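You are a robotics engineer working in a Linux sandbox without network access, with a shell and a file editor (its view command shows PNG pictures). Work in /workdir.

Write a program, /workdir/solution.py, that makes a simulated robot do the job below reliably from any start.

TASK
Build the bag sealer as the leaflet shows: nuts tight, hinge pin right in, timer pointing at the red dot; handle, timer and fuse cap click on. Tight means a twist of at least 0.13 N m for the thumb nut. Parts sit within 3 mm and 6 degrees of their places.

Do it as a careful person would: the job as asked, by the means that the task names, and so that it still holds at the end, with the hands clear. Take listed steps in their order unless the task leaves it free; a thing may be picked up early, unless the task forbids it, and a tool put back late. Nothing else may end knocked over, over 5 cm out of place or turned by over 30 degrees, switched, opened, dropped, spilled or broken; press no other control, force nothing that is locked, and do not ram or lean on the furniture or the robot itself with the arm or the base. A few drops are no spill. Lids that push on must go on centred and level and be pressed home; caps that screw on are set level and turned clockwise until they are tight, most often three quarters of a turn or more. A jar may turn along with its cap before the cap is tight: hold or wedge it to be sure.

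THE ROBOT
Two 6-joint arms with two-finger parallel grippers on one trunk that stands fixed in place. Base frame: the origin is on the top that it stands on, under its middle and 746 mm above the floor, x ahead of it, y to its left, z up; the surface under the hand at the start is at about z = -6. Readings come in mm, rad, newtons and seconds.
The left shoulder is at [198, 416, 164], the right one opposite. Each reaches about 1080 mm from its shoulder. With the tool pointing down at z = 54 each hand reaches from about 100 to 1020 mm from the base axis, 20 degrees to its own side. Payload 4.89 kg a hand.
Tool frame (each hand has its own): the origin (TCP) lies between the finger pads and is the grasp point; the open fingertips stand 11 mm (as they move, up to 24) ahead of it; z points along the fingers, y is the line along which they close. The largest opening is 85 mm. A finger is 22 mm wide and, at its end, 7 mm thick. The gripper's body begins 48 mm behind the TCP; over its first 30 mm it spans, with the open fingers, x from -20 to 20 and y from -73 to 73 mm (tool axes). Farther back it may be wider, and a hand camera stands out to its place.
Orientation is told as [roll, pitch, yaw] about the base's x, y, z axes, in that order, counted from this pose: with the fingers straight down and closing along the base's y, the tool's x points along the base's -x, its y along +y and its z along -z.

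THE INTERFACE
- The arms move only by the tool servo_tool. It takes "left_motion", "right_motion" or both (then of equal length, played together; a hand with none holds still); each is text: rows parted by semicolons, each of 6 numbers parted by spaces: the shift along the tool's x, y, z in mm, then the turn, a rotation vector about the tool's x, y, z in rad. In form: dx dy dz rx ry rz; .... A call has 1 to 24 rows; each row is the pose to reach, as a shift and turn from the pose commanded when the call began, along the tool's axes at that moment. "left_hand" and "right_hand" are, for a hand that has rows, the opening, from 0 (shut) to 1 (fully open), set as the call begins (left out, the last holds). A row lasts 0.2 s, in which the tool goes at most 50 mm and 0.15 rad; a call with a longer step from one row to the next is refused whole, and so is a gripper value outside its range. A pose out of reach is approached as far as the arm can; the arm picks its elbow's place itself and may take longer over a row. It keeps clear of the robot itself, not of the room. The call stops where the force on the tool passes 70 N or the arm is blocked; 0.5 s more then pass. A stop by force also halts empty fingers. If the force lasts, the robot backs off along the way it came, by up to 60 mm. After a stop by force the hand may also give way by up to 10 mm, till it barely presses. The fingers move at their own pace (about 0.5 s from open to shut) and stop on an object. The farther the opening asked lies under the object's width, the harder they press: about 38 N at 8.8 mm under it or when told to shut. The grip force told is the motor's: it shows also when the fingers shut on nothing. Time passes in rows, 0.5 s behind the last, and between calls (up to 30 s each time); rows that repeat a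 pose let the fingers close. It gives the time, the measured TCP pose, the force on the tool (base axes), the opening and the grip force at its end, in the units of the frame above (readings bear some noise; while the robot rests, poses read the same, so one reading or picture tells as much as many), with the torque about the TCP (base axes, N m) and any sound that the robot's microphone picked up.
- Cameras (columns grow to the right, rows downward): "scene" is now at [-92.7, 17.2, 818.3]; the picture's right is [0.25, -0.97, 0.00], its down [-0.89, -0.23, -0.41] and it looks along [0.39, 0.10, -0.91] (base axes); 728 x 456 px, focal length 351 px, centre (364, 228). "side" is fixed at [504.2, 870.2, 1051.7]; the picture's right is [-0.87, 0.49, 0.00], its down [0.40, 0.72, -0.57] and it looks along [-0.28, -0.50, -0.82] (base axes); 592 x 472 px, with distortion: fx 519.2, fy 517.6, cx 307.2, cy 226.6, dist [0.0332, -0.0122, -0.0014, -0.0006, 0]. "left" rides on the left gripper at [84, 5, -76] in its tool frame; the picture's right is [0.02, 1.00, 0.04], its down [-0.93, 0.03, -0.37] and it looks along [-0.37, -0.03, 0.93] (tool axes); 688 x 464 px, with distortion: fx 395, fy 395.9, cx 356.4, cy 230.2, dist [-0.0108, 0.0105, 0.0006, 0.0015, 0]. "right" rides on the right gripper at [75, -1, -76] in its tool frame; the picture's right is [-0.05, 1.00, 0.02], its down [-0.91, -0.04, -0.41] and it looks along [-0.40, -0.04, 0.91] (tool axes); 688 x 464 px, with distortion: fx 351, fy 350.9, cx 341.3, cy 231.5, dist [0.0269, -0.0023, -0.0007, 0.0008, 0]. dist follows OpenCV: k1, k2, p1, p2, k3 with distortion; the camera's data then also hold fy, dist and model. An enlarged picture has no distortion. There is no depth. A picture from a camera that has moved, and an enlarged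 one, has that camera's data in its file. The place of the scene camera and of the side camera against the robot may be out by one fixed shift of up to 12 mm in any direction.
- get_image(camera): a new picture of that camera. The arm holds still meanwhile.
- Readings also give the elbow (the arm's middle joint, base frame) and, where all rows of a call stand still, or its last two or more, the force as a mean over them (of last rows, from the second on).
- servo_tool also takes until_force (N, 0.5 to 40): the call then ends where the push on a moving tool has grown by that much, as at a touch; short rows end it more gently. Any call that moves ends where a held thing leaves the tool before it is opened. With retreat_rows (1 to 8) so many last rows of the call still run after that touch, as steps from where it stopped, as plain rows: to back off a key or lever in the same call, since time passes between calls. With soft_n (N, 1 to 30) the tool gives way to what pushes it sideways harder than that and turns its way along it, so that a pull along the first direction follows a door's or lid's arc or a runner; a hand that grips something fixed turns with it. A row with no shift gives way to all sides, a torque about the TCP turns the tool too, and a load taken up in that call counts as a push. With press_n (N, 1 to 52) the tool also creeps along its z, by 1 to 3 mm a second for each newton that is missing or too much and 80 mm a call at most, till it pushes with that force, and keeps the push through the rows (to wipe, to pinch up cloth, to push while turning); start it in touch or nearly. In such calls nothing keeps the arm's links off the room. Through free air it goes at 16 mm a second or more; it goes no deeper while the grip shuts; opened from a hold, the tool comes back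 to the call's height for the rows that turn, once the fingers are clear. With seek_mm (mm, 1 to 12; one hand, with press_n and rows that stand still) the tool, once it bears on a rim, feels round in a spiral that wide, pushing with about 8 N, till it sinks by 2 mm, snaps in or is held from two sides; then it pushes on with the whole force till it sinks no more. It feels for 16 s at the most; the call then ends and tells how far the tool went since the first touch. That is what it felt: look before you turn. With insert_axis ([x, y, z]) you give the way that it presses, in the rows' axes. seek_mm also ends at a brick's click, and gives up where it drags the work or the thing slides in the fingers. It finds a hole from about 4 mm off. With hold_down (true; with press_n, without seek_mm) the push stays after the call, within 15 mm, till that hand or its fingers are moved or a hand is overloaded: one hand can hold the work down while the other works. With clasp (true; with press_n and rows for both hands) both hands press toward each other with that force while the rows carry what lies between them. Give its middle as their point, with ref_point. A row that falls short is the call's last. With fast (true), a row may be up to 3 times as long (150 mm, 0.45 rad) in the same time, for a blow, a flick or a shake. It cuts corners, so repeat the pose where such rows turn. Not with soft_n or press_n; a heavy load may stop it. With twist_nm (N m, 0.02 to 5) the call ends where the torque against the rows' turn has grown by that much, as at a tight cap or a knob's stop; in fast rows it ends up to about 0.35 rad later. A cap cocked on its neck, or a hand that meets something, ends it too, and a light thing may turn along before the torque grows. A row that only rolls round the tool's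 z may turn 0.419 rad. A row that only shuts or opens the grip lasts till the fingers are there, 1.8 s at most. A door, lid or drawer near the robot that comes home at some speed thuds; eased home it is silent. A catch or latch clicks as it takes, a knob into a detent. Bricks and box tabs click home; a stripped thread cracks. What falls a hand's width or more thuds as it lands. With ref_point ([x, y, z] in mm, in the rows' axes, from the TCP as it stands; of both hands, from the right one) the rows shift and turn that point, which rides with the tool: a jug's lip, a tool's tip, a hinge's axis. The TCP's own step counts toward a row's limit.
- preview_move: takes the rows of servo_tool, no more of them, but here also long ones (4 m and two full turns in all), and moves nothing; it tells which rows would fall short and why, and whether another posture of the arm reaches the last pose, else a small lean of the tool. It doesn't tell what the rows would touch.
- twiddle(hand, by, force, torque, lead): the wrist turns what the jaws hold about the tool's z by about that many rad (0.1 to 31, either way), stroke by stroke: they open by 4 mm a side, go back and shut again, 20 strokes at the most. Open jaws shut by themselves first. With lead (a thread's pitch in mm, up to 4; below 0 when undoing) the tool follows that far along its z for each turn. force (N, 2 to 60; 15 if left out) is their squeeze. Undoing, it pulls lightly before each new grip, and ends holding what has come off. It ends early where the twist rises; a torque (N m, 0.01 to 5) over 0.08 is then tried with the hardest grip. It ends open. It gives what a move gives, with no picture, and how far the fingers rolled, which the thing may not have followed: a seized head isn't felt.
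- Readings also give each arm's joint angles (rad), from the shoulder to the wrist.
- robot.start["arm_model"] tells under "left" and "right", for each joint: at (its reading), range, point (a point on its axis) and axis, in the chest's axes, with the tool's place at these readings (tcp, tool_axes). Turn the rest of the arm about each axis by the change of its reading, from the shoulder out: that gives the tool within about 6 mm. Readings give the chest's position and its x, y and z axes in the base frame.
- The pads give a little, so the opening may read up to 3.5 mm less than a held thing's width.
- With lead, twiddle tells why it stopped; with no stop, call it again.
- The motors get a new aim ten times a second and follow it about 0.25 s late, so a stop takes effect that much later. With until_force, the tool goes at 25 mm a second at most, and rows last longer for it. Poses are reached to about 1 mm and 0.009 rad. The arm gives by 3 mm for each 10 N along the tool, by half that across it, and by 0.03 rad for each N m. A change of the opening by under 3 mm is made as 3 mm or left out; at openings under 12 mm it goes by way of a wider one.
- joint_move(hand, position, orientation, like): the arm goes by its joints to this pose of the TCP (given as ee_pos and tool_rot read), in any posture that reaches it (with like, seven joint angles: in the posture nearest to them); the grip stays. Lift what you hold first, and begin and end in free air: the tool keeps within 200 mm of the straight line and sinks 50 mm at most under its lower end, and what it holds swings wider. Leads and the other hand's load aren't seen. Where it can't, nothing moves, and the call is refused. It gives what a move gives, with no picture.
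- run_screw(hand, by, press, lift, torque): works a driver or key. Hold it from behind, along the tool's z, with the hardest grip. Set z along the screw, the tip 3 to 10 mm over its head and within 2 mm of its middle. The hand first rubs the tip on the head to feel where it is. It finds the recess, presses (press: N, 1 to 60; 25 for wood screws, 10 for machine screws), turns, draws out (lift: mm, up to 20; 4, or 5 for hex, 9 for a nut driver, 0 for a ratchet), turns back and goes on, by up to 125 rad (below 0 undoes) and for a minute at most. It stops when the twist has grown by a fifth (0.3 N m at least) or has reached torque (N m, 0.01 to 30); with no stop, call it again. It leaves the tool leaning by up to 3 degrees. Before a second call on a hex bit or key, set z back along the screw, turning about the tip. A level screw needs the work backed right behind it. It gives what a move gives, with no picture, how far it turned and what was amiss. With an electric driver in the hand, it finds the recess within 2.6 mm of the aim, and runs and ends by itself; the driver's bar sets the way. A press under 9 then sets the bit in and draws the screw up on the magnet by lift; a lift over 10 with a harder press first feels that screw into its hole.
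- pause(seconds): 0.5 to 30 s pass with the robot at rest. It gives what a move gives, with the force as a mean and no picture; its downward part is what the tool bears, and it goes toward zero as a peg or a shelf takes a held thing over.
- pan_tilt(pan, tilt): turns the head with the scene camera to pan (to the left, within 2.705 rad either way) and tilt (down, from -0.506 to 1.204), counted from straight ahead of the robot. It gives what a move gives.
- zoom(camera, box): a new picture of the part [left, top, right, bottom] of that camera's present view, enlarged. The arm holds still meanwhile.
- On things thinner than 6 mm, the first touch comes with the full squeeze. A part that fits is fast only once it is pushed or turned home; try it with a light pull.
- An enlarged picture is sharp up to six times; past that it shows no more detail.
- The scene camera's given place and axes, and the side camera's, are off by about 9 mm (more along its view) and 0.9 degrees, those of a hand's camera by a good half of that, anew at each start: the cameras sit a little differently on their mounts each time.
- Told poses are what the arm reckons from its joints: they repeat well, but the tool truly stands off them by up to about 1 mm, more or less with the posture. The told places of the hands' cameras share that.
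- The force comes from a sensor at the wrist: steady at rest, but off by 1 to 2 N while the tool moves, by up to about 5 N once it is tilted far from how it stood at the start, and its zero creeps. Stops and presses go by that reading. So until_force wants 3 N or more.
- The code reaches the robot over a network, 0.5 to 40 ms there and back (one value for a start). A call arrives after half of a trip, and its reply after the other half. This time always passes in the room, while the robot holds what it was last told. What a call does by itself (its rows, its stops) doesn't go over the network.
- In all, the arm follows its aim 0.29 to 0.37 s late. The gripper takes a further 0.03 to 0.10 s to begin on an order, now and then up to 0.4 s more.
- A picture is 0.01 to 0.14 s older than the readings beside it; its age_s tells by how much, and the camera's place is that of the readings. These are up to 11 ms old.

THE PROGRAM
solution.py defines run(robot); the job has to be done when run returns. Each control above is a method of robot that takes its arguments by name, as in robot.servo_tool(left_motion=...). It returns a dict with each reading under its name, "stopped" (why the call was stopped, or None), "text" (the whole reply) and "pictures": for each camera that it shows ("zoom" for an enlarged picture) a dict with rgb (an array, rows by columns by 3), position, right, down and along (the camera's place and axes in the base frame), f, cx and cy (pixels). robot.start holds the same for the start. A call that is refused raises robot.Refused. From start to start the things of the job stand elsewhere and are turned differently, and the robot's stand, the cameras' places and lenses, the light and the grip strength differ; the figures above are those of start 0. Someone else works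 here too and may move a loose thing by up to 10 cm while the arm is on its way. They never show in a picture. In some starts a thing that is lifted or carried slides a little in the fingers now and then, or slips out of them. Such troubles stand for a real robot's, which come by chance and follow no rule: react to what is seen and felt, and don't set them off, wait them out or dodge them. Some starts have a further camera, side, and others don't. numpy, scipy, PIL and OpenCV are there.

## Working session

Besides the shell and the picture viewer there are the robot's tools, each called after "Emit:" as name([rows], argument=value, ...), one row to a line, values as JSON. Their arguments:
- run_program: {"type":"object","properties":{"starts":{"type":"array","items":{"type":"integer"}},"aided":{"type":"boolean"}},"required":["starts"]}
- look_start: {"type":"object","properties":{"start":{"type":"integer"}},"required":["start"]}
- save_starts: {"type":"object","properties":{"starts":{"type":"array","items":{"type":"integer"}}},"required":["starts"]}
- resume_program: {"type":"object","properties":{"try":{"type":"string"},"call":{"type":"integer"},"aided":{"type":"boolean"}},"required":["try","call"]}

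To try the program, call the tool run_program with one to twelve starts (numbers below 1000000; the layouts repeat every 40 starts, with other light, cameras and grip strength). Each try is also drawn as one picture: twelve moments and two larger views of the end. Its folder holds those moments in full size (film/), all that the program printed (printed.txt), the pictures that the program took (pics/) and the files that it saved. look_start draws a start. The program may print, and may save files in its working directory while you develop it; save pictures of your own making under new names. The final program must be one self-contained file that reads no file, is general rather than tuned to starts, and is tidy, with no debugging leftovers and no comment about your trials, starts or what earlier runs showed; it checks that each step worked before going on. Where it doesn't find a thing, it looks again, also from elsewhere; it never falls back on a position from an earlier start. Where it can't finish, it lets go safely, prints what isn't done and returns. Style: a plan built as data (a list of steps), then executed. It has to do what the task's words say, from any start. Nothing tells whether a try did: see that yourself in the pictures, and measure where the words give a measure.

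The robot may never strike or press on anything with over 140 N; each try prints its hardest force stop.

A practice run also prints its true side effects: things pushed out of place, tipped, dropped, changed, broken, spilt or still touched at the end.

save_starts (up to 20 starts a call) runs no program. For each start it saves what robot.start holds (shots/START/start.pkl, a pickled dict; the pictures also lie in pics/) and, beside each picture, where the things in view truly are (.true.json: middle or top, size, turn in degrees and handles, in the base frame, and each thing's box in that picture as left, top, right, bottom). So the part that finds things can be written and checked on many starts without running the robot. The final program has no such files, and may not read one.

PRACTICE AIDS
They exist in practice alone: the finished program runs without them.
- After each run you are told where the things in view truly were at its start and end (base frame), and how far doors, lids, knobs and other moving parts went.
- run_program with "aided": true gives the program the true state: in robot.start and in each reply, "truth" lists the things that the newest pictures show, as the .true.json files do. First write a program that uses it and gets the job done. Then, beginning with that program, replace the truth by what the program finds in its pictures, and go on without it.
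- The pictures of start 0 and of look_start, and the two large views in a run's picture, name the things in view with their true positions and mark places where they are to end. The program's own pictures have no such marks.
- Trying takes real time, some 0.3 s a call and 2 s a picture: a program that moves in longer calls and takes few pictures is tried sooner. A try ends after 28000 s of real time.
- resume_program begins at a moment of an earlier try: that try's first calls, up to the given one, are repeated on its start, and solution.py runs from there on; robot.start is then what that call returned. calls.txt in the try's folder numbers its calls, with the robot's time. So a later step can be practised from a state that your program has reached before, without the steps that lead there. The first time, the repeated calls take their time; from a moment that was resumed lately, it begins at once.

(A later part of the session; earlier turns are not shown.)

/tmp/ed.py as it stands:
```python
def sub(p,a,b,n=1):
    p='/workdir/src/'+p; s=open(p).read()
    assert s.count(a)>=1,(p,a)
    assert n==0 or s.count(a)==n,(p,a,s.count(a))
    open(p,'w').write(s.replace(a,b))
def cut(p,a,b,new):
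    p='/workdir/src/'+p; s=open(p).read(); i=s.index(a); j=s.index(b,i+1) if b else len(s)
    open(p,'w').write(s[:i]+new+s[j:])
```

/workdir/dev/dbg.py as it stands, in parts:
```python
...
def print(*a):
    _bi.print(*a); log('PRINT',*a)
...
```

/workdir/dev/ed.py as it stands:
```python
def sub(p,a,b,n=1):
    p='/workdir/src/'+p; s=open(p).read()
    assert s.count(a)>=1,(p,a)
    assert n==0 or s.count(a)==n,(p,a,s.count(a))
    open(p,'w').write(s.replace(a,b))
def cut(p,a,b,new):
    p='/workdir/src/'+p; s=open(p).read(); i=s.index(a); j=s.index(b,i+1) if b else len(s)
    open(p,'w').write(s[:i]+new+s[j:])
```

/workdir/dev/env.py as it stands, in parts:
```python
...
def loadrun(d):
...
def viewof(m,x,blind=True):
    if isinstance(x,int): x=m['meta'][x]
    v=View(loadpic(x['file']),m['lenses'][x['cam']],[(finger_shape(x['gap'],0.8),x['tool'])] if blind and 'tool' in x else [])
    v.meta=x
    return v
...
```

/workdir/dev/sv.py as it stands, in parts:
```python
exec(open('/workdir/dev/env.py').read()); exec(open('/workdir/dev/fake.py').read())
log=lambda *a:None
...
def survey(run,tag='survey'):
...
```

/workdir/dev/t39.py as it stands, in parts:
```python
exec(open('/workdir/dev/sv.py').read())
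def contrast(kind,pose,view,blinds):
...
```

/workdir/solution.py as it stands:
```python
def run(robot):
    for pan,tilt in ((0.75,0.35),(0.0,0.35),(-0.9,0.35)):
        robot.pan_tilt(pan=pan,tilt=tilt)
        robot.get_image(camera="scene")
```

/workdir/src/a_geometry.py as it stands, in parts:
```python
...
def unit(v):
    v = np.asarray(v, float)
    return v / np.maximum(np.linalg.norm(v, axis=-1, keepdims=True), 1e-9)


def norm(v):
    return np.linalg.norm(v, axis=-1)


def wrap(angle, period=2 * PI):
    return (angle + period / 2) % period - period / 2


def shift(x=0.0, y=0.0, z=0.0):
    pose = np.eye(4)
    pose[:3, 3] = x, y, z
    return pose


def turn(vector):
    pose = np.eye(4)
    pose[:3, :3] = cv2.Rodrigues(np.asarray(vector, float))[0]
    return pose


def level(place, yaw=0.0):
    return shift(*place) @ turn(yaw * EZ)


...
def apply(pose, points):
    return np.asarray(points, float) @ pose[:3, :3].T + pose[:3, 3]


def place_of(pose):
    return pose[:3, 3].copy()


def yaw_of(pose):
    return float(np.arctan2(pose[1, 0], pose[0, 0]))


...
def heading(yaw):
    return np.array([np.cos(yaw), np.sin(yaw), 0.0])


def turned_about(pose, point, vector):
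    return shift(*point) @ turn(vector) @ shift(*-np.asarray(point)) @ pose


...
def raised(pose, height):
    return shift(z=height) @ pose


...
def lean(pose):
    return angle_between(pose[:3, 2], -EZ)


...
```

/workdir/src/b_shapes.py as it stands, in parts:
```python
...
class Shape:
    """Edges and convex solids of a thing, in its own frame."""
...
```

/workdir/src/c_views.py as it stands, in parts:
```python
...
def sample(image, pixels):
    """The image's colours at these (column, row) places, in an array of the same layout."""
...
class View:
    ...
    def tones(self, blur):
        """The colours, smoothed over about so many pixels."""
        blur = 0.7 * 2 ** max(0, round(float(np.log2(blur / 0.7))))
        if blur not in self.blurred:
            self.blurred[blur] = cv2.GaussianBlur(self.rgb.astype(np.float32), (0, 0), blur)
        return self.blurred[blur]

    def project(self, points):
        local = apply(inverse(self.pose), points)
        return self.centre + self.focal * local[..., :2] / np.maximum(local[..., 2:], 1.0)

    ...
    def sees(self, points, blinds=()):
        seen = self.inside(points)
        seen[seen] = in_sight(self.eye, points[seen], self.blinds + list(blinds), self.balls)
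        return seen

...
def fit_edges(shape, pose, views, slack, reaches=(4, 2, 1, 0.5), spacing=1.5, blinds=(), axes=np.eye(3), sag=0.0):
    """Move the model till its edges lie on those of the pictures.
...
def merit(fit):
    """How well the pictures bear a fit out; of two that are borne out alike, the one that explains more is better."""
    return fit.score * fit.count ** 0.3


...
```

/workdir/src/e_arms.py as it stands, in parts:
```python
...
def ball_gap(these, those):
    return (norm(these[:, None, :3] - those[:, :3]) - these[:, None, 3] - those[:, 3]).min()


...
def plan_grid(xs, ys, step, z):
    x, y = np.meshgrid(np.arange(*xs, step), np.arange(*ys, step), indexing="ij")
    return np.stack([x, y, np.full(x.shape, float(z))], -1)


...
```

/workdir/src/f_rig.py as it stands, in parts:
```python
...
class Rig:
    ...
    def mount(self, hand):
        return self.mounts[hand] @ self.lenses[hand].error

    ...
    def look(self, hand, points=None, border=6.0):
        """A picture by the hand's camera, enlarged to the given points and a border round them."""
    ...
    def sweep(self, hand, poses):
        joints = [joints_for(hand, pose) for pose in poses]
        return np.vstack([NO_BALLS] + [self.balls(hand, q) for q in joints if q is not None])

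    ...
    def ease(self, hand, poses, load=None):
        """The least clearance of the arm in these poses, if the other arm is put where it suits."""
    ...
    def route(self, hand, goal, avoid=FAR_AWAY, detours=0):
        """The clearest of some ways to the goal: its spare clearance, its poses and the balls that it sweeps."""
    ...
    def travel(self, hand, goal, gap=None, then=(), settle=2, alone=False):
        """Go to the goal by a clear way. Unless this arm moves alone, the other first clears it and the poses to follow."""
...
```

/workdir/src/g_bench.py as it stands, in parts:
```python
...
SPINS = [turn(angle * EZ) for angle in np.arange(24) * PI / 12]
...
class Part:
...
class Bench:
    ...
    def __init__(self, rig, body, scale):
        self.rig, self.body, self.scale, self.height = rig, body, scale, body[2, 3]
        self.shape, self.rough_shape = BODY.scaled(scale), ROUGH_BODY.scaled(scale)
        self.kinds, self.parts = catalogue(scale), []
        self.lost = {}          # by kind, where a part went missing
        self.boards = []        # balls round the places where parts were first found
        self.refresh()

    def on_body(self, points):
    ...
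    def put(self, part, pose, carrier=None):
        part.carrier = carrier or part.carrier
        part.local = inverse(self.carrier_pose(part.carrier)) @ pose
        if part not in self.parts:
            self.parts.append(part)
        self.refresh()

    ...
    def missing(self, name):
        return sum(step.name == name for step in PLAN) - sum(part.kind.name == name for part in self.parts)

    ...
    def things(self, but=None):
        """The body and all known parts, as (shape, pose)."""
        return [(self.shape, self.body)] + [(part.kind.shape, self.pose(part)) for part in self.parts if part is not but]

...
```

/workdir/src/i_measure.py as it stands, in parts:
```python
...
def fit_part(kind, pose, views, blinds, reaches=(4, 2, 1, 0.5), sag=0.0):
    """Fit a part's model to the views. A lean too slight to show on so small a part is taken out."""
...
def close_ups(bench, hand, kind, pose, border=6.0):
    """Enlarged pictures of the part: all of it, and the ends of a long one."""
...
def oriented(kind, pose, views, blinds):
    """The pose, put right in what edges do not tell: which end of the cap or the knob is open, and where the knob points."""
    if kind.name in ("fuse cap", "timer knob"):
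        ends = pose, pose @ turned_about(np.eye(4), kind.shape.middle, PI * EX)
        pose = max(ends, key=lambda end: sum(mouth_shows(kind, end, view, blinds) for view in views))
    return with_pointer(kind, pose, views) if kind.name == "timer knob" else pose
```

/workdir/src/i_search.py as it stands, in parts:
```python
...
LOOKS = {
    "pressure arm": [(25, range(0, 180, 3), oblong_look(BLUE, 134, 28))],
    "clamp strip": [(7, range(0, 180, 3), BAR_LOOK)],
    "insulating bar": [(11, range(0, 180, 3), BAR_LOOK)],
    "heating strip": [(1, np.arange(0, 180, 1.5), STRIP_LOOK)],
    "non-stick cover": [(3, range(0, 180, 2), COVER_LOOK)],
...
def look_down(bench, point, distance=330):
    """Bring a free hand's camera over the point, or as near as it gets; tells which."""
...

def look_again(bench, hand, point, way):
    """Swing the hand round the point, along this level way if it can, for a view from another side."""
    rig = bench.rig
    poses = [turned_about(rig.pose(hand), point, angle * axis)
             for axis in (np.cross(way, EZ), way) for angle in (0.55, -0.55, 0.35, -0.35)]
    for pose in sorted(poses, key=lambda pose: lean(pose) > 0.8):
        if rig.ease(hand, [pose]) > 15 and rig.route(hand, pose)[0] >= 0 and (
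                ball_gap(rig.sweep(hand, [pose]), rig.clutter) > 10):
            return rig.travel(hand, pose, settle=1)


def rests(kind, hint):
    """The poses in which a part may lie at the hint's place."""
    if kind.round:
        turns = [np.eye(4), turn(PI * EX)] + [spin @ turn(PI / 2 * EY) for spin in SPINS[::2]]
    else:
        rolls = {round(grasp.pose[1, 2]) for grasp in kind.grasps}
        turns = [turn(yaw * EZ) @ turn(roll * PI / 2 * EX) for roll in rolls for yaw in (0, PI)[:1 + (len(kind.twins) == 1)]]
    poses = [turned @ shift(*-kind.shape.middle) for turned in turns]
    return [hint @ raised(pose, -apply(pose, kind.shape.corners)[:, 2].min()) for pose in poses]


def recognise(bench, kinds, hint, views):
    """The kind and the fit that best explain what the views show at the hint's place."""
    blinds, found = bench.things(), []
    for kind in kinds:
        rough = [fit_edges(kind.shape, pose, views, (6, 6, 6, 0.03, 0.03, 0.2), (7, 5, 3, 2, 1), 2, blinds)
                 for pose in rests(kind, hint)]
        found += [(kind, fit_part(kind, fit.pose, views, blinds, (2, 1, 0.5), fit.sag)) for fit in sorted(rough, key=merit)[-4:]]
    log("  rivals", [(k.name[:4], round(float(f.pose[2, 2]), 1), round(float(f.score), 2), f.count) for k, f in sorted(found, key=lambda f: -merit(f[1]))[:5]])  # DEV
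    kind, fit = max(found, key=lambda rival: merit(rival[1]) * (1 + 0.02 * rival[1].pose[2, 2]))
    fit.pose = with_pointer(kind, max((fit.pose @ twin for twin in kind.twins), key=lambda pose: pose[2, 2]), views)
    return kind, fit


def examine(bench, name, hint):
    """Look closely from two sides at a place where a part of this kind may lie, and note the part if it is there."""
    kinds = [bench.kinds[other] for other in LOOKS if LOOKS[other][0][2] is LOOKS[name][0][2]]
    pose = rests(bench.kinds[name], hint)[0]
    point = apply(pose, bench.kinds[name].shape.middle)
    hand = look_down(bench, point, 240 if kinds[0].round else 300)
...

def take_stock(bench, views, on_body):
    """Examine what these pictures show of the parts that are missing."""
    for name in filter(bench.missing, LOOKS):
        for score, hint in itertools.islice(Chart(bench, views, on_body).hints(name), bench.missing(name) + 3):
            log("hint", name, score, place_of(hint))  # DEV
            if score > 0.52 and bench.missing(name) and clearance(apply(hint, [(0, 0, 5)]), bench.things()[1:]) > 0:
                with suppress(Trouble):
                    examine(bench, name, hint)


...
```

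View /tmp/m.png

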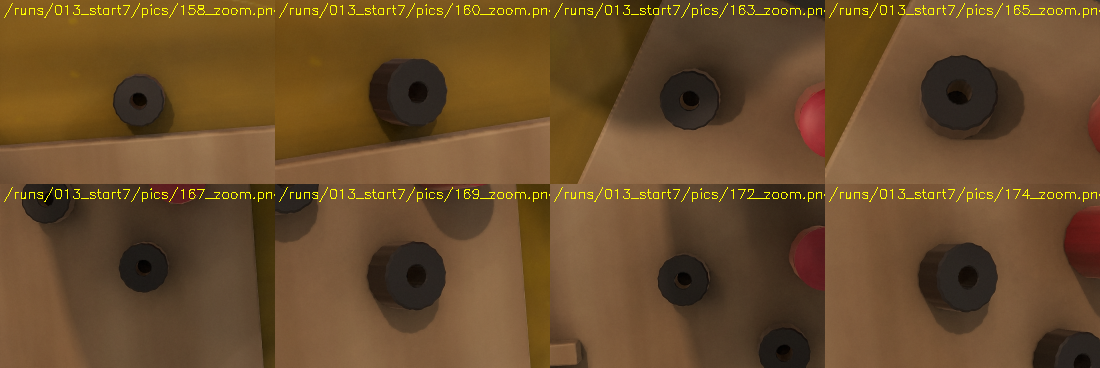

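```bash
cd /workdir/dev && cat > /tmp/e5.py <<'EOF'
import sys; sys.path.insert(0,'/workdir/dev')
from ed import *
cut('i_search.py','def look_again(','def take_stock(','''def look_again(bench, hand, point, way):
    """Swing the hand round the point, along this level way if it can, for a view from another side."""
    rig = bench.rig
    way = way * np.sign(way @ (point - place_of(rig.pose(hand) @ rig.mount(hand))) + 1e-6)
    poses = [turned_about(rig.pose(hand), point, angle * axis)
             for axis in (np.cross(way, EZ), way) for angle in (0.55, -0.55, 0.35, -0.35)]
    for pose in sorted(poses, key=lambda pose: lean(pose) > 0.8):
        if rig.ease(hand, [pose]) > 15 and rig.route(hand, pose)[0] >= 0 and (
                ball_gap(rig.sweep(hand, [pose]), rig.clutter) > 10):
            return rig.travel(hand, pose, settle=1)


def rests(kind, hint, leaning=False):
    """The poses in which a part may lie at the hint's place: flat, or leaning on something."""
    if kind.round and leaning:
        turns = [spin @ turn(slope * EY) for spin in SPINS[::4] for slope in (0.5, 1.1, PI - 0.5)]
    elif kind.round:
        turns = [np.eye(4), turn(PI * EX)] + [spin @ turn(PI / 2 * EY) for spin in SPINS[::2]]
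    else:
        rolls = {round(grasp.pose[1, 2]) for grasp in kind.grasps}
        turns = [turn(yaw * EZ) @ turn(slope * EY) @ turn(roll * PI / 2 * EX) for roll in rolls
                 for yaw in (0, PI)[:1 + (len(kind.twins) == 1)] for slope in ((-0.06, 0.06) if leaning else (0,))]
    poses = [turned @ shift(*-kind.shape.middle) for turned in turns]
    return [hint @ raised(pose, -apply(pose, kind.shape.corners)[:, 2].min()) for pose in poses]


def recognise(bench, kinds, hint, views):
    """The kind and the fit that best explain what the views show at the hint's place."""
    blinds, found = bench.things(), []
    for leaning in (False, True):
        for kind in kinds:
            play = 0.2 if leaning and kind.round else 0.03
            rough = [fit_edges(kind.shape, pose, views, (6, 6, 6, play, play, 0.2), (7, 5, 3, 2, 1), 2, blinds)
                     for pose in rests(kind, hint, leaning)]
            found += [(kind, fit_part(kind, fit.pose, views, blinds, (2, 1, 0.5), fit.sag)) for fit in sorted(rough, key=merit)[-4:]]
        kind, fit = max(found, key=lambda rival: merit(rival[1]))
        flips = [fit.pose @ turned_about(np.eye(4), kind.shape.middle, PI * axis) for axis in np.eye(3)]
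        found += [(kind, fit_part(kind, pose, views, blinds)) for pose in flips if kind.name == "pressure arm"]
        kind, fit = max(found, key=lambda rival: merit(rival[1]) * (1 + 0.02 * rival[1].pose[2, 2]))
        if fit.score > 0.66:
            break
    log("  rivals", [(k.name[:4], round(float(f.pose[2, 2]), 1), round(float(f.score), 2), f.count) for k, f in sorted(found, key=lambda f: -merit(f[1]))[:5]])  # DEV
    fit.pose = oriented(kind, max((fit.pose @ twin for twin in kind.twins), key=lambda pose: pose[2, 2]), views, blinds)
    return kind, fit


LEDGE = Shape().box((0, 10), (-8, 8), (-8, 0))


def ledges_near(bench, part, views):
    """Stretches of raised edges, as of boards and rails, that all views show round a small part: as (shape, pose)."""
    corners, ledges = apply(bench.pose(part), part.kind.shape.corners), []
    middle = (*corners.mean(0)[:2], bench.height + 8 * ((corners[:, 2].min() - bench.height + 11) // 8))
    points, cells = middle + plan_grid((-42, 42), (-42, 42), 0.5, 0), plan_grid((4, 32), (-21, 21), 0.5, 0)
    yaws, rises = np.arange(120) * PI / 60, np.inf
    for view in views:
        seen = ndimage.binary_erosion(view.sees(points, bench.things()), iterations=3)[..., None]
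        changes = seen * np.float32(np.gradient(np.log(sample(view.tones(2), view.project(points)) + 8), axis=(0, 1)))
        across = [sample(np.tensordot(np.float32(heading(yaw)[:2]), changes, 1), 2 * apply(turn(yaw * EZ), cells)[..., 1::-1] + 84)
                  for yaw in yaws]
        rises = np.minimum(rises, norm(np.median(np.reshape(across, (len(yaws), len(cells), 3, -1, 3)), 3)))
    while rises.max() > 0.025:
        index, row = np.unravel_index(rises.sum(2).argmax(), rises.shape[:2])
        log("  ledge", np.degrees(yaws[index]), cells[row, 0, 0], rises[index, row])  # DEV
        ledges += [(LEDGE, level(middle, yaws[index]) @ shift(cells[row, 0, 0], y))
                   for y, rise in zip((-14, 0, 14), rises[index, row]) if rise > 0.025]
        rises[np.abs(wrap(yaws - yaws[index])) < 0.6] = 0
    return ledges


def examine(bench, name, hint):
    """Look closely from two sides at a place where a part of this kind may lie, and note the part if it is there."""
    kinds = [bench.kinds[other] for other in LOOKS if LOOKS[other][0][2] is LOOKS[name][0][2]]
    pose = rests(bench.kinds[name], hint)[0]
    point = apply(pose, bench.kinds[name].shape.middle)
    hand = look_down(bench, point, 240 if kinds[0].round else 300)
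    views = [bench.rig.look(hand, apply(pose, bench.kinds[name].shape.corners), 22)]
    kind, fit = recognise(bench, kinds, hint, views)
    if fit.score > 0.35:
        look_again(bench, hand, point, unit((fit.pose[:3, 2] + 0.2 * fit.pose[:3, 1]) * (1, 1, 0)))
        views += close_ups(bench, hand, kind, fit.pose, 20 if kind.round else 14)
        kind, fit = recognise(bench, kinds, hint, views)
    corners = apply(fit.pose, kind.shape.corners)
    aside, low = norm((apply(fit.pose, kind.shape.middle) - point)[:2]), corners[:, 2].min()
    shown = np.mean([view.sees(corners, bench.things()).mean() for view in views[:2]])
    log("EXAMINED", name, "->", kind.name, fit.score, fit.weakest, fit.count, "aside", aside, "low", low - bench.height, "up", fit.pose[2, :3], "sag", fit.sag, "shown", shown)  # DEV
    if fit.score > 0.5 and shown > 0.4 and aside < 14 and bench.height - 3 < low < hint[2, 3] + 22 and bench.missing(kind.name):
        part = Part(kind, fit.pose, sag=fit.sag)
        bench.put(part, fit.pose)
        if kind.round and low < bench.height + 13:
            bench.ledges += ledges_near(bench, part, views)


''')
sub('g_bench.py','''        self.boards = []        # balls round the places where parts were first found
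''','''        self.boards = []        # balls round the places where parts were first found
        self.ledges = []        # raised edges that were seen beside small parts
''')
EOF
python3 /tmp/e5.py; cat > t40.py <<'EOF'
exec(open('/workdir/dev/sv.py').read())
L=[]
def log(*a):
    if a[0]=='  ledge': L.append(f"{a[1]:.0f}/{a[2]:.0f}/{a[3]}")
C=pickle.load(open('ex13.pkl','rb')); run=None
sel=eval(sys.argv[1])
for i,c in enumerate(C):
    if i not in sel: continue
    if c['run']!=run: run=c['run']; m,b,_=survey(run,'none')
    n=c['name']; kinds=[b.kinds[o] for o in LOOKS if LOOKS[o][0][2] is LOOKS[n][0][2]]
    V=[viewof(m,k) for k in c['pics']]; t=time.process_time()
    k1,f1=recognise(b,kinds,c['hint'],V[:1]); k,f=recognise(b,kinds,c['hint'],V); L.clear()
    cor=apply(f.pose,k.shape.corners); sh=np.mean([v.sees(cor,b.things()).mean() for v in V[:2]])
    if f.score>.5:
        p=Part(k,f.pose); b.put(p,f.pose)
        if k.round: ledges_near(b,p,V)
    T=[t for t in V[0].meta['truth'] or [] if t['name']==k.name]; mid=apply(f.pose,k.shape.middle)
    T=min(T,key=lambda t:norm(mid-t['centre'])) if T else None
    old=float(c['line'].split('->')[1].split(' aside')[0].split()[-3])
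    if len(sys.argv)>2 or L or abs(old-f.score)>.02 or not T or norm(mid-T['centre'])>2.5 or sh<.7 or abs(np.degrees(np.arccos(min(1,f.pose[2,2])))-T['tilt'])>5:
      print(i,run[9:],k.name,f"{f1.score:.2f} {old:.2f}->{f.score:.2f} low {cor[:,2].min()-b.height:.1f} sh {sh:.2f} tilt {np.degrees(np.arccos(min(1,f.pose[2,2]))):.0f}",T and (T['tilt'],round(float(norm(mid-T['centre'])),1)),f"{time.process_time()-t:.1f}s",*L,flush=True)
EOF
(python3 t40.py 'range(60)' > /tmp/o1 2>&1 & python3 t40.py 'range(60,130)' > /tmp/o2 2>&1; wait); cat /tmp/o1 /tmp/o2
```

```text
6 11 fuse cap 0.89 0.70->0.71 low 8.5 sh 1.00 tilt 0 (0, 1.3) 0.8s 273/28/[0.05 0.04 0.06] 18/12/[0.02 0.05 0.01] 84/16/[0.02 0.02 0.01] 342/28/[0.05 0.   0.  ] 120/13/[0.01 0.02 0.01] 159/14/[0.01 0.02 0.  ] 237/15/[0.   0.   0.02]
7 11 arm handle 0.79 0.81->0.81 low 8.9 sh 1.00 tilt 0 (0, 0.6) 1.2s 252/30/[0.01 0.06 0.01] 315/18/[0.04 0.03 0.01]
8 11 timer knob 0.92 0.86->0.86 low 8.8 sh 1.00 tilt 0 (0, 0.7) 0.7s 93/30/[0.18 0.   0.02] 219/13/[0.01 0.03 0.12] 57/32/[0.   0.01 0.13] 336/30/[0.11 0.   0.  ] 21/15/[0.09 0.01 0.  ] 273/14/[0.   0.04 0.01]
9 11 hinge pin 0.80 0.80->0.80 low 8.2 sh 1.00 tilt 90 (90, 1.4) 1.0s 267/8/[0.02 0.   0.19] 81/5/[0.09 0.03 0.  ] 9/25/[0.04 0.01 0.  ] 303/26/[0.   0.01 0.04]
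10 11 thumb nut 0.90 0.77->0.77 low 7.2 sh 1.00 tilt 0 (0, 1.5) 0.7s 357/14/[0.06 0.03 0.  ] 213/9/[0.   0.03 0.04] 318/10/[0.   0.06 0.  ] 276/10/[0.   0.05 0.01] 39/10/[0.02 0.03 0.  ] 138/10/[0.   0.02 0.01]
11 11 thumb nut 0.88 0.82->0.82 low 8.9 sh 1.00 tilt 0 (0, 1.6) 0.8s 27/10/[0.02 0.07 0.  ] 264/16/[0.02 0.02 0.02] 129/10/[0.01 0.04 0.01] 63/10/[0.01 0.03 0.01] 351/10/[0.   0.03 0.  ]
12 11 thumb nut 0.88 0.81->0.81 low 8.7 sh 1.00 tilt 0 (0, 1.6) 0.7s 21/10/[0.02 0.03 0.01] 90/6/[0.03 0.   0.03] 315/10/[0.01 0.02 0.02]
13 11 thumb nut 0.91 0.79->0.79 low 7.8 sh 1.00 tilt 0 (0, 1.8) 0.8s 174/27/[0.28 0.24 0.25] 0/14/[0.08 0.03 0.  ] 225/10/[0.   0.07 0.02] 288/10/[0.01 0.06 0.01] 324/10/[0.   0.06 0.  ] 60/10/[0.01 0.02 0.01]
14 11 ceramic fuse 0.88 0.79->0.79 low 8.4 sh 1.00 tilt 0 (0, 0.5) 0.9s 105/18/[0.19 0.   0.  ] 9/22/[0.   0.   0.18] 273/18/[0.05 0.05 0.06] 63/16/[0.01 0.13 0.  ] 228/30/[0.02 0.01 0.  ]
15 130 pressure arm 0.70 0.57->0.82 low -0.0 sh 1.00 tilt 94 (94, 0.6) 2.2s
21 130 fuse cap 0.91 0.90->0.90 low 9.1 sh 1.00 tilt 0 (0, 1.2) 0.8s 192/8/[0.14 0.   0.36] 231/11/[0.02 0.03 0.02] 21/22/[0.   0.05 0.  ] 336/14/[0.   0.03 0.02]
22 130 arm handle 0.73 0.76->0.76 low 9.4 sh 1.00 tilt 0 (0, 1.2) 1.4s 246/28/[0.   0.01 0.17] 309/20/[0.13 0.   0.01] 72/31/[0.03 0.02 0.  ] 348/29/[0.01 0.   0.03] 210/22/[0.   0.01 0.03]
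23 130 timer knob 0.95 0.85->0.85 low 9.2 sh 1.00 tilt 0 (0, 1.3) 0.9s 15/24/[0.05 0.03 0.  ] 282/28/[0.01 0.01 0.02] 126/14/[0.01 0.02 0.02] 243/14/[0.   0.03 0.01]
24 130 hinge pin 0.73 0.73->0.73 low 9.6 sh 0.96 tilt 89 (90, 1.2) 1.0s 99/8/[0.14 0.02 0.07] 279/6/[0.   0.01 0.15] 12/30/[0.01 0.03 0.  ]
25 130 thumb nut 0.79 0.77->0.77 low 8.9 sh 1.00 tilt 0 (0, 0.9) 0.7s 174/18/[0.13 0.02 0.01] 219/10/[0.02 0.06 0.01] 0/10/[0.02 0.03 0.02] 318/10/[0.   0.04 0.02] 255/12/[0.01 0.03 0.01]
26 130 thumb nut 0.90 0.82->0.82 low 8.9 sh 1.00 tilt 0 (0, 1.3) 0.7s 18/14/[0.   0.12 0.  ] 54/14/[0.   0.05 0.01] 231/10/[0.   0.03 0.03] 108/10/[0.02 0.02 0.01] 285/12/[0.01 0.03 0.01] 189/10/[0.01 0.03 0.01] 336/10/[0.01 0.03 0.01] 150/10/[0.   0.03 0.01]
27 130 thumb nut 0.87 0.80->0.80 low 9.0 sh 1.00 tilt 0 (0, 0.8) 0.8s 153/10/[0.01 0.04 0.02] 195/10/[0.   0.05 0.01] 309/10/[0.01 0.03 0.01] 111/12/[0.01 0.01 0.02] 21/12/[0.01 0.02 0.01] 267/20/[0.01 0.02 0.01] 345/10/[0.02 0.02 0.  ] 72/12/[0.01 0.02 0.01] 231/10/[0.   0.03 0.  ]
28 130 thumb nut 0.89 0.79->0.79 low 9.0 sh 1.00 tilt 0 (0, 0.9) 0.8s 192/14/[0.28 0.52 0.42] 231/10/[0.05 0.04 0.03] 96/17/[0.02 0.02 0.05] 267/10/[0.01 0.05 0.01] 315/10/[0.01 0.05 0.01] 30/10/[0.01 0.05 0.  ] 354/10/[0.   0.03 0.01] 141/18/[0.01 0.02 0.01]
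29 130 ceramic fuse 0.92 0.88->0.88 low 8.4 sh 1.00 tilt 0 (0, 1.0) 1.0s 57/7/[0.15 0.   0.01] 6/12/[0.   0.13 0.  ] 321/13/[0.   0.   0.11] 285/4/[0.   0.   0.11] 99/7/[0.09 0.   0.  ]
36 145 fuse cap 0.88 0.70->0.71 low 8.4 sh 1.00 tilt 0 (0, 3.4) 0.8s 168/13/[0.02 0.09 0.01] 207/11/[0.02 0.03 0.01] 285/12/[0.02 0.04 0.  ] 246/14/[0.01 0.03 0.01] 321/12/[0.01 0.03 0.  ]
37 145 arm handle 0.83 0.58->0.58 low 8.2 sh 1.00 tilt 0 (0, 3.9) 2.1s 207/14/[0.   0.   0.06] 288/18/[0.01 0.03 0.01]
38 145 timer knob 0.90 0.61->0.61 low 8.5 sh 1.00 tilt 0 (0, 2.4) 1.4s 210/17/[0.01 0.   0.1 ] 264/16/[0.06 0.01 0.01] 300/14/[0.01 0.05 0.  ] 156/13/[0.01 0.02 0.02] 336/26/[0.01 0.   0.03] 24/9/[0.03 0.   0.  ]
39 145 hinge pin 0.77 0.73->0.73 low 10.0 sh 1.00 tilt 90 (90, 4.3) 1.1s 273/9/[0.02 0.   0.16] 84/4/[0.12 0.02 0.  ] 354/30/[0.02 0.02 0.02] 237/4/[0.   0.   0.04] 312/22/[0.01 0.02 0.01]
40 145 thumb nut 0.84 0.60->0.61 low -0.6 sh 1.00 tilt 0 (0, 4.2) 1.1s 264/30/[0.19 0.2  0.2 ] 339/12/[0.01 0.08 0.01] 15/10/[0.02 0.04 0.  ] 183/10/[0.01 0.04 0.01] 303/10/[0.   0.04 0.  ] 219/11/[0.01 0.02 0.02] 144/10/[0.   0.03 0.01]
41 145 thumb nut 0.84 0.59->0.59 low 8.1 sh 1.00 tilt 0 (0, 1.4) 1.3s 315/10/[0.   0.08 0.01] 9/10/[0.04 0.01 0.  ] 231/12/[0.   0.03 0.02] 132/10/[0.01 0.02 0.01] 189/10/[0.   0.03 0.01] 279/12/[0.   0.03 0.  ]
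42 145 thumb nut 0.83 0.57->0.57 low 8.0 sh 1.00 tilt 0 (0, 2.9) 1.2s 315/10/[0.01 0.07 0.01] 210/10/[0.01 0.04 0.02] 351/14/[0.04 0.01 0.  ] 147/10/[0.01 0.02 0.01] 276/11/[0.   0.03 0.  ] 90/28/[0.01 0.01 0.01] 27/6/[0.03 0.   0.  ]
43 145 thumb nut 0.84 0.66->0.66 low 7.5 sh 1.00 tilt 0 (0, 3.1) 1.2s 201/10/[0.   0.05 0.02] 348/15/[0.06 0.   0.  ] 264/12/[0.01 0.04 0.01] 312/10/[0.01 0.04 0.  ] 141/10/[0.   0.04 0.01] 102/11/[0.01 0.02 0.01] 36/10/[0.01 0.03 0.  ]
44 145 ceramic fuse 0.86 0.96->0.95 low 1.3 sh 0.06 tilt 90 (0, 532.4) 0.7s 93/20/[0.28 0.25 0.25] 9/24/[0.   0.12 0.  ] 267/14/[0.01 0.02 0.02]
51 24 fuse cap 0.82 0.82->0.83 low 8.2 sh 1.00 tilt 0 (0, 1.1) 0.8s 357/19/[0.23 0.26 0.27] 270/14/[0.01 0.04 0.02] 228/12/[0.   0.02 0.04] 321/12/[0.01 0.05 0.  ]
52 24 arm handle 0.76 0.78->0.78 low 0.4 sh 1.00 tilt 0 (0, 0.9) 1.4s 270/28/[0.   0.   0.29] 357/20/[0.02 0.04 0.01] 306/32/[0.02 0.04 0.01]
53 24 timer knob 0.92 0.82->0.82 low 8.8 sh 1.00 tilt 0 (0, 0.4) 0.8s 27/14/[0.1  0.04 0.01] 348/24/[0.08 0.01 0.  ] 312/28/[0.   0.07 0.  ] 90/14/[0.01 0.02 0.01]
54 24 hinge pin 0.81 0.77->0.77 low 10.3 sh 1.00 tilt 89 (90, 2.0) 1.0s 273/8/[0.02 0.02 0.18] 84/8/[0.09 0.03 0.04] 357/32/[0.   0.02 0.03] 162/27/[0.   0.04 0.01]
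55 24 thumb nut 0.85 0.75->0.75 low 7.8 sh 1.00 tilt 0 (0, 0.4) 0.7s 177/10/[0.15 0.12 0.2 ] 354/14/[0.06 0.01 0.  ] 318/10/[0.   0.06 0.  ] 213/10/[0.   0.03 0.02] 141/10/[0.01 0.03 0.01] 276/10/[0.   0.04 0.  ] 87/25/[0.01 0.01 0.  ] 30/6/[0.03 0.   0.  ]
56 24 thumb nut 0.84 0.78->0.78 low 7.8 sh 1.00 tilt 0 (0, 0.9) 0.7s 213/10/[0.01 0.05 0.03] 327/10/[0.01 0.05 0.01] 177/10/[0.01 0.05 0.01] 3/12/[0.04 0.01 0.  ] 141/10/[0.02 0.02 0.02] 267/30/[0.01 0.02 0.02] 87/10/[0.01 0.02 0.01] 39/8/[0.02 0.   0.01]
57 24 thumb nut 0.86 0.70->0.70 low 8.4 sh 1.00 tilt 0 (0, 0.5) 0.7s 282/22/[0.15 0.   0.  ] 228/24/[0.   0.   0.15] 318/10/[0.01 0.08 0.01] 180/10/[0.01 0.04 0.01] 357/14/[0.04 0.02 0.  ] 141/10/[0.01 0.03 0.01]
58 24 thumb nut 0.83 0.77->0.77 low 7.5 sh 1.00 tilt 0 (0, 0.7) 0.7s 213/10/[0.01 0.05 0.03] 0/12/[0.05 0.02 0.  ] 321/10/[0.   0.06 0.  ] 177/10/[0.   0.04 0.01] 141/10/[0.02 0.02 0.01] 267/30/[0.01 0.01 0.02] 75/12/[0.01 0.03 0.01] 36/4/[0.03 0.   0.  ]
59 24 ceramic fuse 0.91 0.83->0.83 low 8.1 sh 1.00 tilt 0 (0, 0.7) 0.8s 264/4/[0.  0.  0.2] 18/6/[0.03 0.15 0.  ] 318/6/[0.   0.01 0.12] 81/6/[0.11 0.   0.01] 225/8/[0.   0.02 0.03]
66 28 fuse cap 0.69 0.70->0.69 low 0.1 sh 1.00 tilt 90 (90, 2.1) 0.7s 258/24/[0.   0.03 0.14] 27/12/[0.09 0.   0.  ] 210/16/[0.   0.02 0.06] 171/6/[0.01 0.   0.04] 342/26/[0.04 0.   0.  ]
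67 28 arm handle 0.81 0.82->0.82 low 8.7 sh 1.00 tilt 0 (0, 1.8) 1.3s 348/26/[0.37 0.4  0.3 ] 174/28/[0.07 0.01 0.  ] 231/18/[0.01 0.03 0.02] 306/20/[0.   0.03 0.  ]
68 28 timer knob 0.92 0.90->0.90 low -0.3 sh 1.00 tilt 0 (0, 1.1) 1.0s 75/16/[0.3  0.27 0.28] 114/13/[0.09 0.09 0.  ] 354/16/[0.03 0.03 0.04] 36/17/[0.01 0.02 0.05] 153/13/[0.02 0.04 0.01] 279/29/[0.   0.06 0.  ] 216/14/[0.01 0.04 0.01] 318/16/[0.   0.03 0.01]
69 28 hinge pin 0.80 0.75->0.75 low 8.8 sh 1.00 tilt 88 (90, 0.8) 1.1s 72/5/[0.2  0.03 0.  ] 261/8/[0.01 0.   0.15] 348/12/[0.   0.11 0.  ] 33/18/[0.07 0.   0.01] 300/17/[0.   0.   0.05] 222/20/[0.03 0.   0.  ] 174/26/[0.   0.02 0.  ]
70 28 thumb nut 0.86 0.80->0.80 low 7.2 sh 1.00 tilt 0 (0, 1.1) 0.8s 351/13/[0.05 0.04 0.  ] 201/10/[0.   0.07 0.01] 306/10/[0.   0.06 0.01] 156/14/[0.05 0.01 0.01]
71 28 thumb nut 0.85 0.81->0.81 low 7.1 sh 1.00 tilt 0 (0, 1.2) 0.8s 180/20/[0.13 0.   0.  ] 312/9/[0.   0.07 0.  ] 348/14/[0.06 0.01 0.  ] 216/11/[0.02 0.02 0.02] 258/12/[0.01 0.02 0.01]
72 28 thumb nut 0.81 0.77->0.77 low -1.3 sh 1.00 tilt 0 (0, 1.2) 0.8s 348/16/[0.27 0.3  0.27] 204/10/[0.   0.05 0.04] 312/19/[0.01 0.06 0.  ] 243/12/[0.   0.02 0.01] 123/10/[0.02 0.01 0.01]
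73 28 thumb nut 0.86 0.78->0.78 low 7.7 sh 1.00 tilt 0 (0, 0.9) 0.8s 195/10/[0.01 0.05 0.01] 312/10/[0.01 0.06 0.  ] 354/20/[0.05 0.   0.  ] 234/14/[0.   0.02 0.02]
74 28 ceramic fuse 0.91 0.83->0.83 low 7.2 sh 1.00 tilt 0 (0, 1.8) 0.8s 81/8/[0.32 0.   0.  ] 42/15/[0.   0.22 0.  ] 351/13/[0.   0.01 0.2 ] 285/4/[0.   0.01 0.04] 171/6/[0.01 0.02 0.01] 216/8/[0.   0.02 0.02]
81 3 fuse cap 0.92 0.89->0.89 low -0.1 sh 1.00 tilt 0 (0, 0.8) 0.8s 252/28/[0.18 0.26 0.28] 15/12/[0.01 0.06 0.01] 153/14/[0.02 0.02 0.  ] 339/14/[0.01 0.03 0.  ]
82 3 arm handle 0.85 0.76->0.76 low 8.8 sh 1.00 tilt 0 (0, 0.7) 1.3s 357/19/[0.   0.02 0.05] 309/25/[0.04 0.   0.  ] 33/25/[0.01 0.03 0.  ]
83 3 timer knob 0.95 0.89->0.89 low 8.7 sh 1.00 tilt 0 (0, 0.7) 0.9s 318/14/[0.   0.04 0.02] 0/14/[0.01 0.04 0.01]
84 3 hinge pin 0.77 0.81->0.81 low 8.4 sh 1.00 tilt 90 (90, 1.1) 1.2s 81/5/[0.12 0.04 0.  ] 255/8/[0.03 0.   0.09] 300/20/[0.   0.   0.08] 27/22/[0.04 0.01 0.  ] 345/24/[0.   0.04 0.  ]
85 3 thumb nut 0.83 0.78->0.78 low -0.8 sh 1.00 tilt 0 (0, 0.9) 0.8s 30/10/[0.08 0.09 0.  ] 354/18/[0.07 0.03 0.01] 204/5/[0.   0.   0.09] 246/10/[0.   0.05 0.01] 312/13/[0.01 0.04 0.01]
86 3 thumb nut 0.86 0.76->0.76 low -1.7 sh 1.00 tilt 0 (0, 1.6) 0.8s 222/10/[0.   0.13 0.04] 0/14/[0.13 0.01 0.  ] 321/10/[0.01 0.05 0.  ] 186/4/[0.   0.   0.06] 36/6/[0.05 0.   0.  ] 279/12/[0.01 0.03 0.  ]
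87 3 thumb nut 0.89 0.73->0.73 low 7.8 sh 1.00 tilt 0 (0, 0.9) 0.8s 216/10/[0.   0.06 0.04] 18/10/[0.04 0.03 0.  ] 252/22/[0.01 0.02 0.02] 72/20/[0.02 0.01 0.02] 336/12/[0.01 0.03 0.  ] 297/12/[0.02 0.02 0.  ]
88 3 thumb nut 0.86 0.80->0.80 low 8.0 sh 1.00 tilt 0 (0, 0.7) 0.8s 357/14/[0.07 0.01 0.  ] 213/10/[0.   0.05 0.03] 255/20/[0.   0.07 0.  ] 318/10/[0.01 0.05 0.  ]
89 3 ceramic fuse 0.79 0.81->0.81 low 8.4 sh 1.00 tilt 0 (0, 0.6) 0.9s 123/18/[0.14 0.01 0.  ] 45/20/[0.   0.02 0.12] 87/24/[0.01 0.11 0.  ] 255/19/[0.03 0.03 0.03] 345/14/[0.   0.01 0.05] 291/4/[0.   0.01 0.04]
96 6 fuse cap 0.90 0.85->0.85 low -0.7 sh 1.00 tilt 0 (0, 2.3) 0.8s 15/20/[0.21 0.41 0.29] 204/12/[0.01 0.06 0.01] 330/14/[0.02 0.01 0.01]
97 6 arm handle 0.72 0.76->0.76 low -0.5 sh 1.00 tilt 180 (180, 1.8) 1.3s 243/19/[0.01 0.05 0.04] 189/30/[0.   0.03 0.03] 282/20/[0.01 0.03 0.01] 15/26/[0.04 0.01 0.  ] 321/20/[0.01 0.03 0.02]
98 6 timer knob 0.93 0.35->0.88 low 0.3 sh 1.00 tilt 26 (26, 0.7) 1.5s 90/20/[0.4  0.23 0.14] 288/12/[0.01 0.   0.34] 354/16/[0.   0.05 0.05] 42/16/[0.04 0.04 0.  ] 234/23/[0.03 0.02 0.02] 198/28/[0.   0.02 0.02]
99 6 timer knob 0.17 0.17->0.17 low 19.4 sh 1.00 tilt 90 (26, 712.9) 1.0s
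100 6 timer knob 0.57 0.40->0.40 low 1.7 sh 1.00 tilt 81 (26, 704.9) 1.4s
101 6 timer knob 0.58 0.22->0.36 low -7.9 sh 1.00 tilt 119 (26, 717.2) 1.4s
102 6 hinge pin 0.74 0.74->0.74 low 10.1 sh 1.00 tilt 89 (90, 1.0) 1.1s 102/8/[0.2  0.02 0.06] 291/9/[0.01 0.01 0.14] 9/30/[0.   0.04 0.  ] 327/19/[0.   0.   0.03]
103 6 thumb nut 0.88 0.73->0.74 low 8.2 sh 1.00 tilt 0 (0, 1.7) 0.8s 15/14/[0.06 0.07 0.  ] 246/11/[0.   0.04 0.02] 204/10/[0.01 0.04 0.01] 300/10/[0.02 0.03 0.01] 57/12/[0.01 0.03 0.01] 336/10/[0.01 0.03 0.  ]
104 6 thumb nut 0.87 0.80->0.80 low 8.5 sh 1.00 tilt 0 (0, 1.6) 0.7s 111/29/[0.13 0.23 0.  ] 195/10/[0.   0.05 0.01] 57/12/[0.01 0.04 0.  ] 12/14/[0.01 0.04 0.  ] 285/10/[0.01 0.03 0.02] 321/10/[0.01 0.03 0.01]
105 6 thumb nut 0.84 0.74->0.74 low 8.8 sh 1.00 tilt 0 (0, 1.2) 0.7s 195/10/[0.   0.04 0.01] 57/12/[0.01 0.04 0.  ] 156/10/[0.01 0.03 0.02] 105/12/[0.01 0.02 0.01] 291/12/[0.01 0.02 0.01] 21/14/[0.   0.03 0.  ]
106 6 thumb nut 0.83 0.74->0.74 low -0.6 sh 1.00 tilt 90 (90, 1.1) 0.7s 285/18/[0.19 0.25 0.12] 21/14/[0.1  0.03 0.01] 201/10/[0.02 0.01 0.02]
107 6 ceramic fuse 0.89 0.85->0.85 low 8.5 sh 1.00 tilt 0 (0, 0.8) 0.8s 120/16/[0.09 0.01 0.01] 48/24/[0.   0.01 0.08] 84/21/[0.   0.06 0.  ] 6/19/[0.01 0.02 0.03] 285/16/[0.02 0.02 0.02] 330/12/[0.01 0.01 0.03]
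108 6 timer knob 0.45 0.24->0.32 low 61.6 sh 1.00 tilt 95 (26, 541.7) 1.9s
109 6 timer knob 0.33 0.27->0.33 low 66.9 sh 0.81 tilt 25 (26, 533.5) 1.3s
110 6 timer knob 0.60 0.38->0.38 low 56.4 sh 0.88 tilt 90 (26, 542.6) 1.8s
111 6 timer knob 0.84 0.40->0.81 low 0.2 sh 0.62 tilt 23 (26, 1.4) 1.5s 288/12/[0.   0.   0.51] 87/22/[0.21 0.   0.  ] 345/20/[0.   0.07 0.05] 27/20/[0.04 0.02 0.  ] 234/14/[0.02 0.   0.02] 150/28/[0.   0.02 0.01]
112 6 timer knob 0.68 0.26->0.68 low 0.1 sh 1.00 tilt 44 (26, 135.2) 1.1s 0/5/[0.33 0.   0.57] 189/24/[0.06 0.06 0.18] 225/12/[0.   0.   0.13] 318/12/[0.01 0.   0.04] 45/12/[0.04 0.   0.01] 282/31/[0.04 0.   0.01] 153/26/[0.   0.04 0.  ]
113 6 timer knob 0.58 0.22->0.58 low -3.7 sh 1.00 tilt 49 (26, 112.1) 1.1s 60/16/[0.41 0.41 0.  ] 270/16/[0.25 0.23 0.26] 234/30/[0.11 0.01 0.  ] 306/16/[0.02 0.07 0.  ] 24/14/[0.   0.01 0.08] 96/13/[0.07 0.   0.  ] 348/15/[0.01 0.01 0.02] 198/22/[0.   0.01 0.02]
114 6 timer knob 0.41 0.25->0.41 low 6.2 sh 0.84 tilt 38 (26, 119.9) 1.1s
121 7 fuse cap 0.92 0.88->0.88 low 8.7 sh 1.00 tilt 0 (0, 1.0) 0.7s 15/21/[0.22 0.02 0.01] 327/24/[0.   0.   0.19] 183/21/[0.   0.   0.16] 222/28/[0.05 0.03 0.  ] 102/22/[0.02 0.03 0.03] 57/21/[0.02 0.02 0.01] 279/21/[0.02 0.01 0.01]
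122 7 arm handle 0.81 0.84->0.84 low 8.8 sh 1.00 tilt 0 (0, 1.1) 1.3s 12/30/[0.02 0.02 0.03] 126/17/[0.02 0.02 0.02] 333/29/[0.03 0.   0.01] 87/18/[0.01 0.02 0.01] 48/18/[0.01 0.02 0.01]
123 7 timer knob 0.94 0.92->0.92 low 8.9 sh 1.00 tilt 0 (0, 0.5) 0.8s 285/30/[0.   0.24 0.  ] 120/14/[0.01 0.02 0.01] 162/14/[0.01 0.02 0.01] 321/26/[0.03 0.   0.  ]
124 7 hinge pin 0.81 0.72->0.72 low 8.3 sh 1.00 tilt 89 (90, 1.2) 0.9s 96/5/[0.2  0.06 0.  ] 282/4/[0.   0.01 0.18] 12/12/[0.   0.09 0.  ] 57/18/[0.04 0.01 0.01] 132/16/[0.   0.04 0.  ] 330/12/[0.01 0.04 0.  ]
125 7 thumb nut 0.86 0.82->0.82 low -0.1 sh 1.00 tilt 0 (0, 0.9) 0.7s 12/12/[0.26 0.43 0.28] 327/10/[0.01 0.07 0.  ] 186/20/[0.02 0.02 0.02] 54/10/[0.   0.05 0.01] 234/9/[0.   0.02 0.02]
126 7 thumb nut 0.93 0.80->0.80 low 7.9 sh 1.00 tilt 0 (0, 1.2) 0.7s 189/19/[0.   0.27 0.41] 18/14/[0.   0.13 0.  ] 279/10/[0.02 0.06 0.02] 321/10/[0.01 0.05 0.01] 81/10/[0.01 0.05 0.01] 132/10/[0.01 0.03 0.01] 243/10/[0.01 0.03 0.01]
127 7 thumb nut 0.89 0.77->0.76 low 7.7 sh 1.00 tilt 0 (0, 1.1) 0.8s 216/29/[0.   0.   0.07] 63/10/[0.   0.04 0.02] 264/27/[0.04 0.01 0.01] 315/10/[0.01 0.04 0.  ] 3/10/[0.01 0.04 0.  ] 99/14/[0.01 0.02 0.01] 174/10/[0.01 0.03 0.01]
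128 7 thumb nut 0.87 0.82->0.82 low 8.0 sh 1.00 tilt 0 (0, 0.6) 0.8s 201/10/[0.01 0.04 0.01] 60/10/[0.01 0.05 0.01] 336/10/[0.01 0.05 0.  ] 99/22/[0.02 0.02 0.02] 237/10/[0.   0.04 0.01] 144/10/[0.   0.02 0.01] 279/10/[0.01 0.02 0.01] 15/12/[0.01 0.03 0.01]
129 7 ceramic fuse 0.92 0.82->0.82 low 8.2 sh 1.00 tilt 0 (0, 0.8) 0.8s 0/7/[0.2  0.01 0.  ] 258/14/[0.   0.17 0.  ] 198/6/[0.   0.   0.15] 315/4/[0.01 0.   0.06] 36/5/[0.03 0.01 0.  ]
```

```bash
cd /workdir/dev && for s in 145 130 3; do grep -h "^cal\|^station\|^find_body" ../runs/013_start$s/log.txt | cut -c1-150 | tr '\n' ';' | sed 's/station//g'; echo; done; grep -h "^pick fit" ../runs/013_start145/log.txt | cut -c10-100 | sed -n 7,14p; python3 - <<'EOF'
exec(open('/workdir/dev/sv.py').read())
m=loadrun('013_start145')
last=None
for i,x in enumerate(m['meta'][:100]):
    for t in x['truth'] or []:
        if 'sealer' in t['name'] or 'body' in t['name']:
            if last!=t['centre']: print(i,x['cam'],t['name'],t['centre'],t['yaw']); last=t['centre']
print(m['body'][:3,3],np.degrees(yaw_of(m['body'])),m['lenses']['left'].base)
EOF
```

```text
find_body right 0.726 1315; right 0.817 801; right 0.859 978; right 0.832 1322; right 0.926 527; right 0.828 1089;cal right [0.94 0.79 5.91] 0.933 [332.45 154.61  -7.98] 3.03 [0.06 0.14 0.08 0.11 0.08];find_body left 0.635 1291; left 0.809 865; left 0.798 979; left 0.884 621; left 0.802 1223; left 0.826 986;cal left [-0.28  0.73 -2.09] 0.935 [331.63 153.84  -8.57] 3.037 [0.21 0.23 0.13 0.23 0.39]; left 0.788 1019;cal left [-0.36  0.36 -1.36] 0.934 [331.62 153.75  -9.19] 3.039 [0.08 0.21 0.1  0.13 0.19];
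find_body right 0.638 1304; right 0.798 944; right 0.212 890; right 0.798 1191; right 0.157 1010; right 0.905 514; right 0.842 939; right 0.197 1004; right 0.815 722;cal right [-1.86 -1.49 17.69] 0.977 [316.48 -69.4   -4.27] 1.247 [0.15 0.11 0.11 0.11 0.17];find_body left 0.692 1299; left 0.84 934; left 0.948 502; left 0.803 1171; left 0.759 1005; left 0.826 852;cal left [-2.26 -1.82  0.57] 0.98 [316.93 -69.48  -4.61] 1.245 [0.08 0.11 0.1  0.19 0.12];
find_body right 0.724 1303; right 0.741 651; right 0.962 481; right 0.816 974; right 0.844 953; right 0.872 839;cal right [-4.03  1.58 -5.66] 0.953 [371.27   5.9   -2.25] 2.222 [0.16 0.06 0.12 0.1  0.15];find_body left 0.726 1299; left 0.836 904; left 0.953 432; left 0.833 1120; left 0.852 1010; left 0.844 808;cal left [ 0.02 -2.71  1.95] 0.952 [371.86   6.    -2.6 ] 2.223 [0.21 0.11 0.11 0.17 0.22];
0.854 0.534 1059 [ 2.12 -0.13  0.75  0.01  0.15 -0.1 ] z 16.141 sag 0.0
0.873 0.736 1051 [ 1.09 -0.71  1.74  0.05  0.34  0.01] z 16.294 sag 0.0
0.736 0.723 236 [ 1.21 -0.48 -0.37  0.    0.   -0.  ] z 7.638 sag 0.0
0.705 0.672 237 [ 0.84  0.32  0.53  0.   -0.   -0.  ] z 7.918 sag 0.0
0.684 0.626 236 [ 1.64 -0.21 -0.18  0.    0.   -0.  ] z 7.693 sag 0.0
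0.65 0.643 238 [ 0.99  0.99  1.06  0.   -0.    0.01] z 0.402 sag 0.0
0.067 0.053 220 [-0.    0.99  1.07  0.   -0.   -0.13] z 5.029 sag 0.0
0.808 0.791 217 [ 1.32 -0.07 -0.87  0.    0.   -0.  ] z 7.462 sag 0.0
0 right sealer body [331.0, 154.0, 39.0] 174.0
[332.45 154.61  -8.01] 173.5978946777729 [[ 1.    0.01  0.   -0.56]
 [-0.01  1.    0.    3.9 ]
 [ 0.    0.    1.    1.14]
 [ 0.    0.    0.    1.  ]]
```

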